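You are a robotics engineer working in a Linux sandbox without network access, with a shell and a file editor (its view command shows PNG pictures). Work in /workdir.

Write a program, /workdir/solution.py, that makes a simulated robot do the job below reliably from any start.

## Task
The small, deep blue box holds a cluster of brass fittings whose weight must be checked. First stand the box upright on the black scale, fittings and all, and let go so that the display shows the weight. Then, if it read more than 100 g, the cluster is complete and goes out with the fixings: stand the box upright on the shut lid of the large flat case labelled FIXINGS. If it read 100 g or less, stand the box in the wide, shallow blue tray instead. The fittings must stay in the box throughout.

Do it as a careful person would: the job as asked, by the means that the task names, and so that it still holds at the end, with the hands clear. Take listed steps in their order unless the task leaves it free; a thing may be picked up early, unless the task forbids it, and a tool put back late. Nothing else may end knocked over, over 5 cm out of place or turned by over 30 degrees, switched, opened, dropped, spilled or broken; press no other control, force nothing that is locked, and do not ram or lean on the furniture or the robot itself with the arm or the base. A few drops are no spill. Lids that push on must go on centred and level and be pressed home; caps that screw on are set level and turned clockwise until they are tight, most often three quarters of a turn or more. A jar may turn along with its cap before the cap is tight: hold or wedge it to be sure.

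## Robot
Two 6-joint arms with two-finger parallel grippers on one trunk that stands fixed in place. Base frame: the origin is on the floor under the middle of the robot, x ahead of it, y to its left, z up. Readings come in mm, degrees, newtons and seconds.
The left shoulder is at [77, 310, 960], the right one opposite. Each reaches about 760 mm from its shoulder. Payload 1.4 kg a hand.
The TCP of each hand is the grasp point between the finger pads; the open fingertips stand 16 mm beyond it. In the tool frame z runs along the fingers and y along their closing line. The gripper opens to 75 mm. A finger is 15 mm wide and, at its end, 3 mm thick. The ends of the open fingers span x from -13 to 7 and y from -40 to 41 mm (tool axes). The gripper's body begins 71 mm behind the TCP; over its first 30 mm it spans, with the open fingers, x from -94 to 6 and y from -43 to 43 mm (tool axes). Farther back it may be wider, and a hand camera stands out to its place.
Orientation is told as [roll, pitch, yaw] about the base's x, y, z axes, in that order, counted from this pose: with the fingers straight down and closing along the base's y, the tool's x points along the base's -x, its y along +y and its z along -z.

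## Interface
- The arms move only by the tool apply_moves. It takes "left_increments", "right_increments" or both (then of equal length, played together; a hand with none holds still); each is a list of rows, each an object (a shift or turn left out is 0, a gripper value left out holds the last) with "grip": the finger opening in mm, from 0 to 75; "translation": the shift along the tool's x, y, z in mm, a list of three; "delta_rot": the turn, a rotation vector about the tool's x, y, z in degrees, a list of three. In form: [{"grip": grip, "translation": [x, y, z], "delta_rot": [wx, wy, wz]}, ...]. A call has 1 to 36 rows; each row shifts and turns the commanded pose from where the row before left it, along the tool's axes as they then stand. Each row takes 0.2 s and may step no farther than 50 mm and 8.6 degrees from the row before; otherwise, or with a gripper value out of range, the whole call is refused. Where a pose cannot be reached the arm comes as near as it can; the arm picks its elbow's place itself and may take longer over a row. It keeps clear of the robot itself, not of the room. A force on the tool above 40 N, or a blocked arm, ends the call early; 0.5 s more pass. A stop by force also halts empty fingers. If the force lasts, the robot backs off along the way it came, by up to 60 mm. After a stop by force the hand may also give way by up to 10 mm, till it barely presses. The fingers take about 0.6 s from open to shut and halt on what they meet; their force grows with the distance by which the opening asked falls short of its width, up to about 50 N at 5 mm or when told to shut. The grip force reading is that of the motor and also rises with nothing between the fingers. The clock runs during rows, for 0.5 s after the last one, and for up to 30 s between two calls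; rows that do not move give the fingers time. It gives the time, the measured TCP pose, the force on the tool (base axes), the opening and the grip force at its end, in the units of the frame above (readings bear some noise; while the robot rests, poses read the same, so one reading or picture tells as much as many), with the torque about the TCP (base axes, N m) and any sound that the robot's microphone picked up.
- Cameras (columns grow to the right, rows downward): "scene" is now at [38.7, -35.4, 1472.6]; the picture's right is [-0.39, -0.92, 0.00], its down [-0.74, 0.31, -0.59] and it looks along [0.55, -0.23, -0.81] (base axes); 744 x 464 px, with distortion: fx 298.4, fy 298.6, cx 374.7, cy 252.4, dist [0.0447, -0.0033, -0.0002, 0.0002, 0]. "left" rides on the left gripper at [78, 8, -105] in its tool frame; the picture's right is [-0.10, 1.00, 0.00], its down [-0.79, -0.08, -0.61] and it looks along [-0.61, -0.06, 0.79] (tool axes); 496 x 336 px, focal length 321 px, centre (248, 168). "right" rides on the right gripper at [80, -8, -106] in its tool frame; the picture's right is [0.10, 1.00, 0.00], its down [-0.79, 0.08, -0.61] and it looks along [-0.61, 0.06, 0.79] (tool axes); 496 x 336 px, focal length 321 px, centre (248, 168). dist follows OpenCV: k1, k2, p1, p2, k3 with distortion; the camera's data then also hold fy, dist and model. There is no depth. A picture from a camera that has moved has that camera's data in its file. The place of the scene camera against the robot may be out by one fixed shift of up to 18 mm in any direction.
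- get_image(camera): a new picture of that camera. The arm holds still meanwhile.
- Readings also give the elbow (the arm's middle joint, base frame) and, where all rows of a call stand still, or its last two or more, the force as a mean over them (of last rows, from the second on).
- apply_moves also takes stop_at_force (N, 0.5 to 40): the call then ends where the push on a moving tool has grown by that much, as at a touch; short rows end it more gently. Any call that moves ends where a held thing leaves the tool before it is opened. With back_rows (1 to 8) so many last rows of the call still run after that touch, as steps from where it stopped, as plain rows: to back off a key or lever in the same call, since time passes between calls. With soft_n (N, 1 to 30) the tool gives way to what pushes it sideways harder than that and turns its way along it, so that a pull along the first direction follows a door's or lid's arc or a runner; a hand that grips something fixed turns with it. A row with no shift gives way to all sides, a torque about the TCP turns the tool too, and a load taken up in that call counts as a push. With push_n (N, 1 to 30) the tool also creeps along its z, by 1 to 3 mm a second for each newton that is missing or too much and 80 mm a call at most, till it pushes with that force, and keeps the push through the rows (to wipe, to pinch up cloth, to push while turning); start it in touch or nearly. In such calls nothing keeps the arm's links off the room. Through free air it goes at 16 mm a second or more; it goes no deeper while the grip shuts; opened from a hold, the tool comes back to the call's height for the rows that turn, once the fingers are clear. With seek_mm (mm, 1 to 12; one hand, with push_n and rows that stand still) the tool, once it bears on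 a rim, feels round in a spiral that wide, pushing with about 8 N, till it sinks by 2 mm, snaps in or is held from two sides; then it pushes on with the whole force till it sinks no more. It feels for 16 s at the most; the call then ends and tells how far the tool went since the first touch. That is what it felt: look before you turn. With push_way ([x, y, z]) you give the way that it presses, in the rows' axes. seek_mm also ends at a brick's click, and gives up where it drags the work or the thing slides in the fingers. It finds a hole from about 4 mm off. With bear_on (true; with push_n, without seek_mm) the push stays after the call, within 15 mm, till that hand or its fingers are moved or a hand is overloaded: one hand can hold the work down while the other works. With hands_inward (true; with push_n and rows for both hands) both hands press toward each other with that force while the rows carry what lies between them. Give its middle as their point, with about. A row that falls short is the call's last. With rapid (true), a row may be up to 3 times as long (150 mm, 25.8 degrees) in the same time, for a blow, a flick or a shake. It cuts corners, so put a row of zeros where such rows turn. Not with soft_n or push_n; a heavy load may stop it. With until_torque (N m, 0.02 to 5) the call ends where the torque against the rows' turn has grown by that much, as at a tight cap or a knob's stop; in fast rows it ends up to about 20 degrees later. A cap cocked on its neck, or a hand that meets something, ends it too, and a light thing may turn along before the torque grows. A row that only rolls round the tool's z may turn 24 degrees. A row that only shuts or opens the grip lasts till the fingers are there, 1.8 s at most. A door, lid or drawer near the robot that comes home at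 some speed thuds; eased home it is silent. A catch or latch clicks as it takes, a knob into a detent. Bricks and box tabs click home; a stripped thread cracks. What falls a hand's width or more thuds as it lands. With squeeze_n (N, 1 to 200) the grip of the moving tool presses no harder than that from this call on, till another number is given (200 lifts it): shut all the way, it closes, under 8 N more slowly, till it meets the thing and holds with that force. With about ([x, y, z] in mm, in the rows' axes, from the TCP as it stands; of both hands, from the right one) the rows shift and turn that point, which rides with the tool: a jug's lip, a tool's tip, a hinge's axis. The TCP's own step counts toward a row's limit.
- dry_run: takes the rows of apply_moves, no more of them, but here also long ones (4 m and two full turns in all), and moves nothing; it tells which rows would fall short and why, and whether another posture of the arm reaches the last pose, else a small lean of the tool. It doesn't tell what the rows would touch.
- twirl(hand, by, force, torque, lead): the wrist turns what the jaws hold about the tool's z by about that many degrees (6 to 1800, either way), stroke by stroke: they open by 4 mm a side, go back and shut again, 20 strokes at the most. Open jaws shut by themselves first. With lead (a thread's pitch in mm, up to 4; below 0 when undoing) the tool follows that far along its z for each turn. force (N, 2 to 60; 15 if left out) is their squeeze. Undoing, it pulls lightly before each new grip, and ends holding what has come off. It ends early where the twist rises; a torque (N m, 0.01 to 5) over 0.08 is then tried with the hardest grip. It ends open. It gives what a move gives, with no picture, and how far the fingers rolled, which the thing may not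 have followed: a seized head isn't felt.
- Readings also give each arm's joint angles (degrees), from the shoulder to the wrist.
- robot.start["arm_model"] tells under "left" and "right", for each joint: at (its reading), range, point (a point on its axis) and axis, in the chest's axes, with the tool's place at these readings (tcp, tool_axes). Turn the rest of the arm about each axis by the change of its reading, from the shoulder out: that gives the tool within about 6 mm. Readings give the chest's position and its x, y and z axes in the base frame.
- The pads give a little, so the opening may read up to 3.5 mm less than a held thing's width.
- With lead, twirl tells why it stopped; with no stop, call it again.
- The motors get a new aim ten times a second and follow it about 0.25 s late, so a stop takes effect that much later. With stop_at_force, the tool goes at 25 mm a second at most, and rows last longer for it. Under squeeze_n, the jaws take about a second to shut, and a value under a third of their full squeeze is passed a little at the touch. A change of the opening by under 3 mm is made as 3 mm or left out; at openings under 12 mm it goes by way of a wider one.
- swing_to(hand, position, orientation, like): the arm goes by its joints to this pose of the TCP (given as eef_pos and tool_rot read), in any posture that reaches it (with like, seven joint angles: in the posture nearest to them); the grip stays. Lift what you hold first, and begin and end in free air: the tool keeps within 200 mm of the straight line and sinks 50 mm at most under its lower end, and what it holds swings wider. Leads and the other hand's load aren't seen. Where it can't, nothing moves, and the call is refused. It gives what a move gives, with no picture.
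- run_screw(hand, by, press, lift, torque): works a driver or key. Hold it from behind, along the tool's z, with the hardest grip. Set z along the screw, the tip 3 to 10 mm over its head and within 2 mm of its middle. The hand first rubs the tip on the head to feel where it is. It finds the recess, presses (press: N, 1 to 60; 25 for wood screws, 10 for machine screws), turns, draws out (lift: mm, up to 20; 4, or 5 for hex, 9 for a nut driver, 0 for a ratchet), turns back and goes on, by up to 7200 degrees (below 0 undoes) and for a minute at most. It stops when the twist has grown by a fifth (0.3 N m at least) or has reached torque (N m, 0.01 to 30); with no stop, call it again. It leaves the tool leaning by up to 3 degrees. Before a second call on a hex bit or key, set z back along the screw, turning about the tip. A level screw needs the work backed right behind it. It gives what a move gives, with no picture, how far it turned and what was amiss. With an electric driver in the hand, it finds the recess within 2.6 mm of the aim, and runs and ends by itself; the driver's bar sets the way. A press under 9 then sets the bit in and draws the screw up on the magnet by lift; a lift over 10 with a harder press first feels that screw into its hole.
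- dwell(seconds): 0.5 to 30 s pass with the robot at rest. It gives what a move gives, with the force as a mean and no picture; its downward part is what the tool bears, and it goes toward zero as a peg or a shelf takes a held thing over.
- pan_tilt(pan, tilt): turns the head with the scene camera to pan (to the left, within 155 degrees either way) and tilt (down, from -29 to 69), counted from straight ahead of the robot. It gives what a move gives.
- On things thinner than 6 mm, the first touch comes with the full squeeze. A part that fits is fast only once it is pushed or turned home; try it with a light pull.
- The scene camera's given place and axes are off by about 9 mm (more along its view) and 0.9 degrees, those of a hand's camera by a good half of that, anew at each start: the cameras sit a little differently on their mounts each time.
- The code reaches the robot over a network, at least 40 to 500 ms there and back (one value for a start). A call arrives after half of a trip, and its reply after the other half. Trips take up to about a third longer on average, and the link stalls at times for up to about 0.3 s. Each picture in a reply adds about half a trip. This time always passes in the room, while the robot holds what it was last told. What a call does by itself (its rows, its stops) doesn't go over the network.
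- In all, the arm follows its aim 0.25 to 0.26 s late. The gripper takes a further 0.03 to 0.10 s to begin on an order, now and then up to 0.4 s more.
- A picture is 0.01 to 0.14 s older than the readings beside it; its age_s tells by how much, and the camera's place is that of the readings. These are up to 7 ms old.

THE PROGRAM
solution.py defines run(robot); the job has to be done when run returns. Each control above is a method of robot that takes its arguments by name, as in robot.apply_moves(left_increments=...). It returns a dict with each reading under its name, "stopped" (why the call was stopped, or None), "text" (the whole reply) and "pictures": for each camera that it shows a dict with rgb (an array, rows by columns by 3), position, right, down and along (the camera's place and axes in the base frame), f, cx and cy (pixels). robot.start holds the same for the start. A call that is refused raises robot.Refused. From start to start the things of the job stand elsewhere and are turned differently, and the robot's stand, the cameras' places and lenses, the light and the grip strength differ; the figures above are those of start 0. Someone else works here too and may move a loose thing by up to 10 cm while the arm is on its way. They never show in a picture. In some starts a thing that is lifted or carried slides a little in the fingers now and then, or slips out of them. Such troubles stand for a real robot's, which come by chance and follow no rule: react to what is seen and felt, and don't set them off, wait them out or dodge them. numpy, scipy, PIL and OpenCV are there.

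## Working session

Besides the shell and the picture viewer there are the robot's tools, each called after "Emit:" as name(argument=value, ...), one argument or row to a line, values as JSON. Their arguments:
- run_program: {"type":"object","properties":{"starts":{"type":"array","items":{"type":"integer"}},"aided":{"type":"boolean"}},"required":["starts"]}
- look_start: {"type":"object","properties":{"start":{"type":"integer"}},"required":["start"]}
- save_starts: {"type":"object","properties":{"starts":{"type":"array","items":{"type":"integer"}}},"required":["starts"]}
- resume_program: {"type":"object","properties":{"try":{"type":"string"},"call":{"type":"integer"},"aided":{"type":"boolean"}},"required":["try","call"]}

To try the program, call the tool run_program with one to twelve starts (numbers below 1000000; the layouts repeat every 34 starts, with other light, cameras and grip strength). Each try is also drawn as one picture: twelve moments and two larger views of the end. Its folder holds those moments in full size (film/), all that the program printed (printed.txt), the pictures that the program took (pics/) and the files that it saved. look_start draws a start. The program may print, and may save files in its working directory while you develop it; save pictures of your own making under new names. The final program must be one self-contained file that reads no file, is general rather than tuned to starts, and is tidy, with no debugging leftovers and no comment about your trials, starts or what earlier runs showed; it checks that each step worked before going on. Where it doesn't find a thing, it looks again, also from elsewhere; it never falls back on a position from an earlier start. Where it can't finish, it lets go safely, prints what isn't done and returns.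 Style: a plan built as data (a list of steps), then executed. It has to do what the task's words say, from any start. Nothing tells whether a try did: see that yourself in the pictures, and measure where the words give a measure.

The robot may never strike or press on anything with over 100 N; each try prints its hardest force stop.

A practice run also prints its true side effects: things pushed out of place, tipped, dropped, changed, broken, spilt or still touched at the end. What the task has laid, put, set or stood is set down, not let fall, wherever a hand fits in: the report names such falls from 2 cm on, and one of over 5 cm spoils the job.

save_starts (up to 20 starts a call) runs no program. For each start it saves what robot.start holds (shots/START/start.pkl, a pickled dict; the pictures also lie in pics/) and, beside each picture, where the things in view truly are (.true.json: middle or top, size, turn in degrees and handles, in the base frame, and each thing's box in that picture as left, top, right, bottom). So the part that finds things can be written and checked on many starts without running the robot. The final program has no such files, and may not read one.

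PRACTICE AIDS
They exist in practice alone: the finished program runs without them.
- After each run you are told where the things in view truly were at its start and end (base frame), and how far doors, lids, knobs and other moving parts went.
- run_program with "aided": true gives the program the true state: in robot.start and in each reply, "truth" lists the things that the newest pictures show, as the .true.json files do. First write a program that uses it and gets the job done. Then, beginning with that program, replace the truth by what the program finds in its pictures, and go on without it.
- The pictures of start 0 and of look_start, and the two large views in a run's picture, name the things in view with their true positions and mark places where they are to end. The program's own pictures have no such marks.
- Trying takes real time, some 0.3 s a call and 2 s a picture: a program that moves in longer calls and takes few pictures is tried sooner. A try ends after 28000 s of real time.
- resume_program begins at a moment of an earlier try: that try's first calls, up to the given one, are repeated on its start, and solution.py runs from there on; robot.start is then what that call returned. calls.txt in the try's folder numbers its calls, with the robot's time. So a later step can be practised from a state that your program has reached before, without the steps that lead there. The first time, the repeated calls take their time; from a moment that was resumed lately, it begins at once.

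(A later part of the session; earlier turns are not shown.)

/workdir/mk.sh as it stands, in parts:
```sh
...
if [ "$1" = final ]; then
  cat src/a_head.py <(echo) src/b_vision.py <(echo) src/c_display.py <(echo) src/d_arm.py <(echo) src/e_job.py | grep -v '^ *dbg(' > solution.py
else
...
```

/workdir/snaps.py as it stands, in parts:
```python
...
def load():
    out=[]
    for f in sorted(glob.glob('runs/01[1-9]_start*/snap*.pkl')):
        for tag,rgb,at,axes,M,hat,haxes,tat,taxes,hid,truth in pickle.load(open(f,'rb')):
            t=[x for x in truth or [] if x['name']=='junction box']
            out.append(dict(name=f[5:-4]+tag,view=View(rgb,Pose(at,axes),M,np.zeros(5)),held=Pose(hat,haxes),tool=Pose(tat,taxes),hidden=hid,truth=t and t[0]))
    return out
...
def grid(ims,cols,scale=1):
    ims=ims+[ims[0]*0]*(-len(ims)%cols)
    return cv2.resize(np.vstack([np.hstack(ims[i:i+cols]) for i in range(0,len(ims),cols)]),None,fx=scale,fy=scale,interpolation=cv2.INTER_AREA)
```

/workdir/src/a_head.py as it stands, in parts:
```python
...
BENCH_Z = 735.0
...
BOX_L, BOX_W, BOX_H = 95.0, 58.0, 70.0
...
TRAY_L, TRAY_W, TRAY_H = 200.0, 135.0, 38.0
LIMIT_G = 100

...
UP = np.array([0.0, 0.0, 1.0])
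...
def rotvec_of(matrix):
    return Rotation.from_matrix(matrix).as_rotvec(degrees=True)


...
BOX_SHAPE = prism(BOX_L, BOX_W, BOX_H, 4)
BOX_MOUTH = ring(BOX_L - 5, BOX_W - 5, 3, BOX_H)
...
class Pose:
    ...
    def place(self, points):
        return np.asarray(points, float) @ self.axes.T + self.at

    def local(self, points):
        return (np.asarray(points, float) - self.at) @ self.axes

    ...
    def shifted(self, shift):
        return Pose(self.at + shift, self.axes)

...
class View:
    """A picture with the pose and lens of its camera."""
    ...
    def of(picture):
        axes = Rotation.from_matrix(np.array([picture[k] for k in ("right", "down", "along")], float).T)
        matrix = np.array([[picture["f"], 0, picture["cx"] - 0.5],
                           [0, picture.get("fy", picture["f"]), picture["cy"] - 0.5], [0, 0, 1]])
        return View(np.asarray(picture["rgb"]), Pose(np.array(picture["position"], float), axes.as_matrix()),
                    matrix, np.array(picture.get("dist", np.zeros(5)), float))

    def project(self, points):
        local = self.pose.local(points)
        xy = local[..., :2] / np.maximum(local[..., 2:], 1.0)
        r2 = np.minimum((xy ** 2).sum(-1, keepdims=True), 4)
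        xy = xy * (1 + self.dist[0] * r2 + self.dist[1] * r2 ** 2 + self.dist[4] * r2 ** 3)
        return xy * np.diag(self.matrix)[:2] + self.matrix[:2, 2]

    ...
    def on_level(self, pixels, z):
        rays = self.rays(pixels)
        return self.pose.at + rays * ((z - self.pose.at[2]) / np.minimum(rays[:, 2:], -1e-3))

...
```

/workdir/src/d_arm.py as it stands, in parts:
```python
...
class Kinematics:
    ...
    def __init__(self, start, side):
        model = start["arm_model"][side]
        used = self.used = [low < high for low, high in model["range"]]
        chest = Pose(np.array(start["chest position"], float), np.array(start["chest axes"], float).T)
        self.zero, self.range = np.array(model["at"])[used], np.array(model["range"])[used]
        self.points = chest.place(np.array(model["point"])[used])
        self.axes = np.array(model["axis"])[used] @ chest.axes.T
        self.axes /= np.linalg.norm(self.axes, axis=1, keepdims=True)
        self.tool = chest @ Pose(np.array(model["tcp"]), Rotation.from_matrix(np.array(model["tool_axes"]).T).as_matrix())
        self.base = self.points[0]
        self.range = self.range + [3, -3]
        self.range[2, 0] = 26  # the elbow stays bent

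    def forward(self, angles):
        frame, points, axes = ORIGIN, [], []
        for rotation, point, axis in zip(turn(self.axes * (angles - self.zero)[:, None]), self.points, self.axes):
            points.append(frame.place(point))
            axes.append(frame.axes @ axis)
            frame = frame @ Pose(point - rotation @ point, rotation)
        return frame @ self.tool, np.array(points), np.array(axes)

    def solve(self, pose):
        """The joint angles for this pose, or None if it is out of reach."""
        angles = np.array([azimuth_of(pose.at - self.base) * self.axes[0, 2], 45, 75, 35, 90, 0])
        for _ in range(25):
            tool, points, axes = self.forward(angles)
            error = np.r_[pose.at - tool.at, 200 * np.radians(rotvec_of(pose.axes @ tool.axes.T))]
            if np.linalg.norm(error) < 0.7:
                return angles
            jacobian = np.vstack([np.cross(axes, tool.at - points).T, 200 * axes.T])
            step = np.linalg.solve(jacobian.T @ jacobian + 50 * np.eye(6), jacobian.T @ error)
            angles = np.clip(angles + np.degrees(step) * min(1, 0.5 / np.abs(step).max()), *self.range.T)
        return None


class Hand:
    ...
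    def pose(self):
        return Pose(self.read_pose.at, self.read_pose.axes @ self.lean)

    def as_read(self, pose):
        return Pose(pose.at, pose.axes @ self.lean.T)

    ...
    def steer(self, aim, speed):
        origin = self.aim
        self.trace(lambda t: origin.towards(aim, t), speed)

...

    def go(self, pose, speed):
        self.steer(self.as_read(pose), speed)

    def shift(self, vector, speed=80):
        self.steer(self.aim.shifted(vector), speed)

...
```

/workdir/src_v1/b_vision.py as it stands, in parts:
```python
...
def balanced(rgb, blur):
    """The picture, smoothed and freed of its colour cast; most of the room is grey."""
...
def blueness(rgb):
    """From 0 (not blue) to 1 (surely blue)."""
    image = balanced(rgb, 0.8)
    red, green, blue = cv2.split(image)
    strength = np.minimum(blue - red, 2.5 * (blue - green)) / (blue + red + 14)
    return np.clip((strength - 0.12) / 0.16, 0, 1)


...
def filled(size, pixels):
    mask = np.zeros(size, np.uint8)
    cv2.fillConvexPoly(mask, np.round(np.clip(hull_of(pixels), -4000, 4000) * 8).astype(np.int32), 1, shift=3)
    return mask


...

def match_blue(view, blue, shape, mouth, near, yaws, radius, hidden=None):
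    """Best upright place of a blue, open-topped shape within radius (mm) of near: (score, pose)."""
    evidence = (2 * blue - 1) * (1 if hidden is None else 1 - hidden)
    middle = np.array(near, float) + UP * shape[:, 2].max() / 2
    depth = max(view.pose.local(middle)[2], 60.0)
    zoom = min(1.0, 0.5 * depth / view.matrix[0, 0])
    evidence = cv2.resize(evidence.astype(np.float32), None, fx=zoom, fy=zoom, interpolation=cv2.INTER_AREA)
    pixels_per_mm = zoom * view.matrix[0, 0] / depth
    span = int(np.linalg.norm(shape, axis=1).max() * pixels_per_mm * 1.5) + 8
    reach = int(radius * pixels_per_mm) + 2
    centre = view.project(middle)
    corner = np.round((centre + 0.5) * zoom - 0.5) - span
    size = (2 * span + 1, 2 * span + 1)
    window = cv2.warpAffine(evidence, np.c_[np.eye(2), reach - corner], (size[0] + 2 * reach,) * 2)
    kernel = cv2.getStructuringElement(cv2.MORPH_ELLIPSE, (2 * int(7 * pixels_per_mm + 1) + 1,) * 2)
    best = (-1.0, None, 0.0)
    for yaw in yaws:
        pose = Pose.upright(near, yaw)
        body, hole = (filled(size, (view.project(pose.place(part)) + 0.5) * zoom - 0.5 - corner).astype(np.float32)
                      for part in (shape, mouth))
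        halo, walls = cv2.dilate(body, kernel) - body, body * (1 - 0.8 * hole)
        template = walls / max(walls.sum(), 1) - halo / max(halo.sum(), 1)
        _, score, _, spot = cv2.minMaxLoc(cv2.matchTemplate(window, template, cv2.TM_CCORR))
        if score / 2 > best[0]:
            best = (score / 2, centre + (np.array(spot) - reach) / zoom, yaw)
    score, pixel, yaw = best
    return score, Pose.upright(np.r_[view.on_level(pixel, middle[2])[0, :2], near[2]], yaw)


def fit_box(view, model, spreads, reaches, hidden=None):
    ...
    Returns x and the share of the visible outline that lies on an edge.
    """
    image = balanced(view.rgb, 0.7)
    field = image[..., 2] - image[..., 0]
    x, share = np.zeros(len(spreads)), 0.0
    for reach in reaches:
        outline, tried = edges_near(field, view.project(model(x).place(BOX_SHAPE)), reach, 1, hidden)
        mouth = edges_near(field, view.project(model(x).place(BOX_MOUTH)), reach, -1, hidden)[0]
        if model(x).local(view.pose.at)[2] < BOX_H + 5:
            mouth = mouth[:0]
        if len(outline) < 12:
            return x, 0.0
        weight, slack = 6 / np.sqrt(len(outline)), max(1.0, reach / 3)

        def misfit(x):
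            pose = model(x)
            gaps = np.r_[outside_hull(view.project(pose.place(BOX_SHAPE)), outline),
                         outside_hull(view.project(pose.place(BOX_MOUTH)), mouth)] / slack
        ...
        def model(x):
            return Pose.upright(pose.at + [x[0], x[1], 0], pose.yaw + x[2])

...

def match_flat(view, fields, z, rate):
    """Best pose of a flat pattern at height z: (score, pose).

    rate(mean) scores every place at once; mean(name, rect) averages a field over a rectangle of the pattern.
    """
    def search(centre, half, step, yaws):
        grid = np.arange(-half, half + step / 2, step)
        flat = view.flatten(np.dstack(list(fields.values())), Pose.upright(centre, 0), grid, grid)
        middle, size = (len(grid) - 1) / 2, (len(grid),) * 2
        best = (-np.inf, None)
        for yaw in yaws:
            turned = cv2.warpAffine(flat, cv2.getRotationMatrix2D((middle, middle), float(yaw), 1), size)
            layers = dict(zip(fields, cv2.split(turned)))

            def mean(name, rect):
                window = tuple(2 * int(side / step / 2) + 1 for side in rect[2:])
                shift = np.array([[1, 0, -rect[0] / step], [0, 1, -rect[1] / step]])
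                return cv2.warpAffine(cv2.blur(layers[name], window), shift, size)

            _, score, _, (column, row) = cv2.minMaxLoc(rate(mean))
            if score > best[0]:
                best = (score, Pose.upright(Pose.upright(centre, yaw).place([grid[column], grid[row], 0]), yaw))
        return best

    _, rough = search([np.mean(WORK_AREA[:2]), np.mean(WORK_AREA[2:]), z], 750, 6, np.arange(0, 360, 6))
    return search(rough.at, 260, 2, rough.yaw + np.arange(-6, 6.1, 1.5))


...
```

View /workdir/v/s1.png

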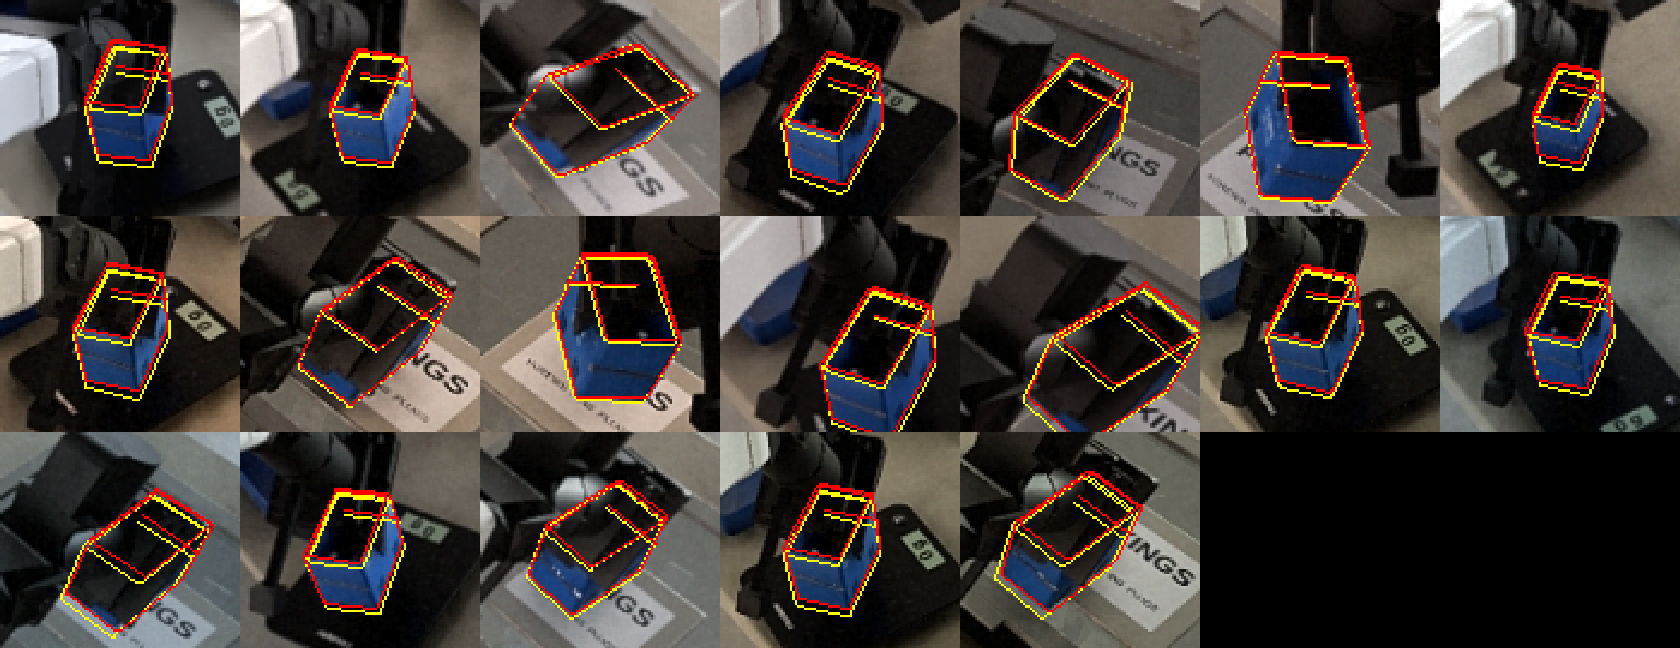

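```bash
cd /workdir && python - <<'E'
p='src/d_arm.py'; s=open(p).read()
s=s.replace("self.range[2, 0] = 26  # the elbow stays bent","self.range[2, 0] = 34  # a straighter arm sways")
s=s.replace('''        for _ in range(25):
            tool, points, axes = self.forward(angles)
            error = np.r_[pose.at - tool.at, 200 * np.radians(rotvec_of(pose.axes @ tool.axes.T))]
            if np.linalg.norm(error) < 0.7:
                return angles
''','''        misses = [np.inf]
        while len(misses) < 6 or misses[-1] < 0.9 * misses[-3]:
            tool, points, axes = self.forward(angles)
            error = np.r_[pose.at - tool.at, 200 * np.radians(rotvec_of(pose.axes @ tool.axes.T))]
            misses.append(np.linalg.norm(error))
            if misses[-1] < 0.7:
                return angles
''')
s=s.replace('''    def go(self, pose, speed):
        self.steer(self.as_read(pose), speed)
''','''    def go(self, pose, speed):
        """In a straight line, aiming higher by what the arm will sag."""
        sag = np.interp(pose.at[2] - self.pose.at[2], (10, 50), (6, 20))
        self.steer(self.as_read(pose).shifted(UP * sag), speed)
''')
open(p,'w').write(s)

p='src/b_vision.py'; s=open(p).read()
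a=s.index('def match_blue'); 
s=s[:a]+'''def blue_template(size, body, mouth, border):
    """Weights that favour blue on the walls of an open-topped shape, given in pixels, and none around it."""
    body, mouth = filled(size, body).astype(np.float32), filled(size, mouth).astype(np.float32)
    halo = cv2.dilate(body, cv2.getStructuringElement(cv2.MORPH_ELLIPSE, (2 * int(border) + 1,) * 2)) - body
    walls = body * (1 - 0.8 * mouth)
    return walls / max(walls.sum(), 1) - halo / max(halo.sum(), 1)


def box_likeness(view, blue, pose):
    """How well the blue in a picture matches the box at this pose, up to 1."""
    body, mouth = view.project(pose.place(BOX_SHAPE)), view.project(pose.place(BOX_MOUTH))
    return float((blue * blue_template(blue.shape, body, mouth if sees_mouth(view, pose) else mouth[:3], 16)).sum())


def sees_mouth(view, box):
    return box.local(view.pose.at)[2] > BOX_H + 5


'''+s[a:]
s=s.replace('''    kernel = cv2.getStructuringElement(cv2.MORPH_ELLIPSE, (2 * int(7 * pixels_per_mm + 1) + 1,) * 2)
''','')
s=s.replace('''        body, hole = (filled(size, (view.project(pose.place(part)) + 0.5) * zoom - 0.5 - corner).astype(np.float32)
                      for part in (shape, mouth))
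        halo, walls = cv2.dilate(body, kernel) - body, body * (1 - 0.8 * hole)
        template = walls / max(walls.sum(), 1) - halo / max(halo.sum(), 1)
''','''        parts = [(view.project(pose.place(part)) + 0.5) * zoom - 0.5 - corner for part in (shape, mouth)]
        template = blue_template(size, *parts, 7 * pixels_per_mm + 1)
''')
s=s.replace("        if model(x).local(view.pose.at)[2] < BOX_H + 5:\n","        if not sees_mouth(view, model(x)):\n")
s=s.replace('''def match_flat(''','''def find_clutter(view):
    """Points on the top of the yellow things that lie about, such as the roll of tape."""
    red, green, blue = cv2.split(balanced(view.rgb, 1.5))
    rows, columns = np.nonzero(((2 * green - red - blue) / (green + 15) > 0.24)[::3, ::3])
    return view.on_level(3 * np.c_[np.r_[0, columns], np.r_[0, rows]], CLUTTER_Z)


def match_flat(''')
open(p,'w').write(s)
p='src/a_head.py'; s=open(p).read()
s=s.replace("LIMIT_G = 100","CLUTTER_Z = BENCH_Z + 50\nLIMIT_G = 100")
open(p,'w').write(s)
E
cat > t26.py <<'E'
exec(open('snaps.py').read())
S=load(); dbg=lambda *a:0
base={}
for s in S:
    v=s['view']; t=time.time(); blue=blueness(v.rgb); down=-UP@s['tool'].axes
    sags=np.arange(-6,62,2); sc=[box_likeness(v,blue,s['held'].shifted(g*down)) for g in sags]
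    tr=(s['tool']@s['held']).at[2]+35-s['truth']['centre'][2]
    if s['name'].endswith('open'): base=tr
    print(s['name'][4:],'at0 %.2f best %.2f sag'%(sc[3],max(sc)),sags[np.argmax(sc)],'true ~',round(tr-base),end=' | ' if not s['name'].endswith('carried') and not s['name'].endswith('shut') else '\n')
print(time.time()-t)
ims=[]
for s in (0,5,9,12,16,19,22,28,31,33,36,39):
    v=View.of(pickle.load(open(f'shots/{s}/start.pkl','rb'))['pictures']['scene']); im=np.ascontiguousarray(v.rgb[...,::-1])
    for u in v.project(find_clutter(v)).astype(int): cv2.circle(im,tuple(u),1,(0,0,255),-1)
    ims.append(im)
cv2.imwrite('v/s1.png',grid(ims,3,0.7))
E
python t26.py
```

```text
start0/snap15open at0 0.75 best 0.75 sag 0 true ~ 0 | start0/snap15shut at0 0.81 best 0.81 sag -2 true ~ 0
start0/snap15lift at0 0.81 best 0.81 sag 0 true ~ 1 | start0/snap30open at0 0.86 best 0.86 sag 0 true ~ 0 | start0/snap30shut at0 0.85 best 0.85 sag 0 true ~ 0
start0/snap30lift at0 0.42 best 0.82 sag 40 true ~ 42 | start0/snap30carried at0 0.43 best 0.83 sag 40 true ~ 42
start0/snap45open at0 0.84 best 0.84 sag 0 true ~ 0 | start0/snap45shut at0 0.90 best 0.90 sag 0 true ~ 0
start0/snap45lift at0 0.90 best 0.90 sag -2 true ~ 1 | start0/snap45carried at0 0.60 best 0.89 sag 8 true ~ 7
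start0/snap52open at0 0.78 best 0.83 sag -2 true ~ 0 | start0/snap52shut at0 0.87 best 0.92 sag -2 true ~ 0
start0/snap52lift at0 0.85 best 0.91 sag -2 true ~ 1 | start0/snap52carried at0 0.86 best 0.91 sag -2 true ~ 0
start22/snap15open at0 0.77 best 0.77 sag 0 true ~ 0 | start22/snap15shut at0 0.84 best 0.84 sag 0 true ~ 0
start22/snap15lift at0 0.84 best 0.84 sag 0 true ~ 1 | start22/snap15carried at0 0.84 best 0.84 sag 0 true ~ 1
start22/snap30open at0 0.89 best 0.89 sag 0 true ~ 0 | start22/snap30shut at0 0.89 best 0.89 sag 0 true ~ 0
start22/snap30lift at0 0.88 best 0.88 sag 0 true ~ 2 | start22/snap30carried at0 0.81 best 0.87 sag 2 true ~ 3
start22/snap45open at0 0.74 best 0.74 sag 0 true ~ 0 | start22/snap45shut at0 0.81 best 0.81 sag 0 true ~ 0
start22/snap45lift at0 0.78 best 0.81 sag 2 true ~ 2 | start22/snap45carried at0 0.78 best 0.81 sag 2 true ~ 2
start22/snap52open at0 0.74 best 0.74 sag 0 true ~ 0 | start22/snap52shut at0 0.91 best 0.91 sag 0 true ~ 0
start22/snap52lift at0 0.91 best 0.91 sag 0 true ~ 2 | start22/snap52carried at0 0.91 best 0.91 sag 0 true ~ 1
start56/snap15open at0 0.70 best 0.70 sag 0 true ~ 0 | start56/snap15shut at0 0.79 best 0.80 sag -2 true ~ 1
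start56/snap15lift at0 0.77 best 0.79 sag -2 true ~ 1 | start56/snap15carried at0 0.78 best 0.80 sag -2 true ~ 1
start56/snap30open at0 0.83 best 0.83 sag 0 true ~ 0 | start56/snap30shut at0 0.89 best 0.89 sag 0 true ~ 0
start56/snap30lift at0 0.20 best 0.79 sag 50 true ~ 50 | start56/snap30carried at0 0.20 best 0.76 sag 50 true ~ 50
start56/snap45open at0 0.81 best 0.81 sag 0 true ~ 0 | start56/snap45shut at0 0.80 best 0.80 sag 0 true ~ 0
start56/snap45lift at0 0.78 best 0.78 sag 0 true ~ 2 | start56/snap45carried at0 0.78 best 0.78 sag 0 true ~ 1
start56/snap52open at0 0.76 best 0.85 sag -4 true ~ 0 | start56/snap52shut at0 0.81 best 0.88 sag -2 true ~ 1
start56/snap52lift at0 -0.00 best 0.68 sag 60 true ~ 66 | start7/snap15open at0 0.80 best 0.80 sag 0 true ~ 0 | start7/snap15shut at0 0.80 best 0.80 sag 0 true ~ 0
start7/snap15lift at0 0.79 best 0.79 sag 0 true ~ 2 | start7/snap15carried at0 0.63 best 0.75 sag 6 true ~ 8
start7/snap30open at0 0.86 best 0.86 sag 0 true ~ 0 | start7/snap30shut at0 0.90 best 0.90 sag 0 true ~ 0
start7/snap45open at0 0.83 best 0.83 sag 0 true ~ 0 | start7/snap45shut at0 0.90 best 0.90 sag 0 true ~ 0
start7/snap45lift at0 0.87 best 0.87 sag 0 true ~ 2 | start7/snap45carried at0 0.89 best 0.89 sag 0 true ~ 2
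start7/snap52open at0 0.92 best 0.92 sag 0 true ~ 0 | start7/snap52shut at0 0.85 best 0.85 sag 0 true ~ 0
start7/snap52lift at0 0.85 best 0.85 sag 0 true ~ 2 | start7/snap52carried at0 0.86 best 0.86 sag 0 true ~ 1
0.28907012939453125
```

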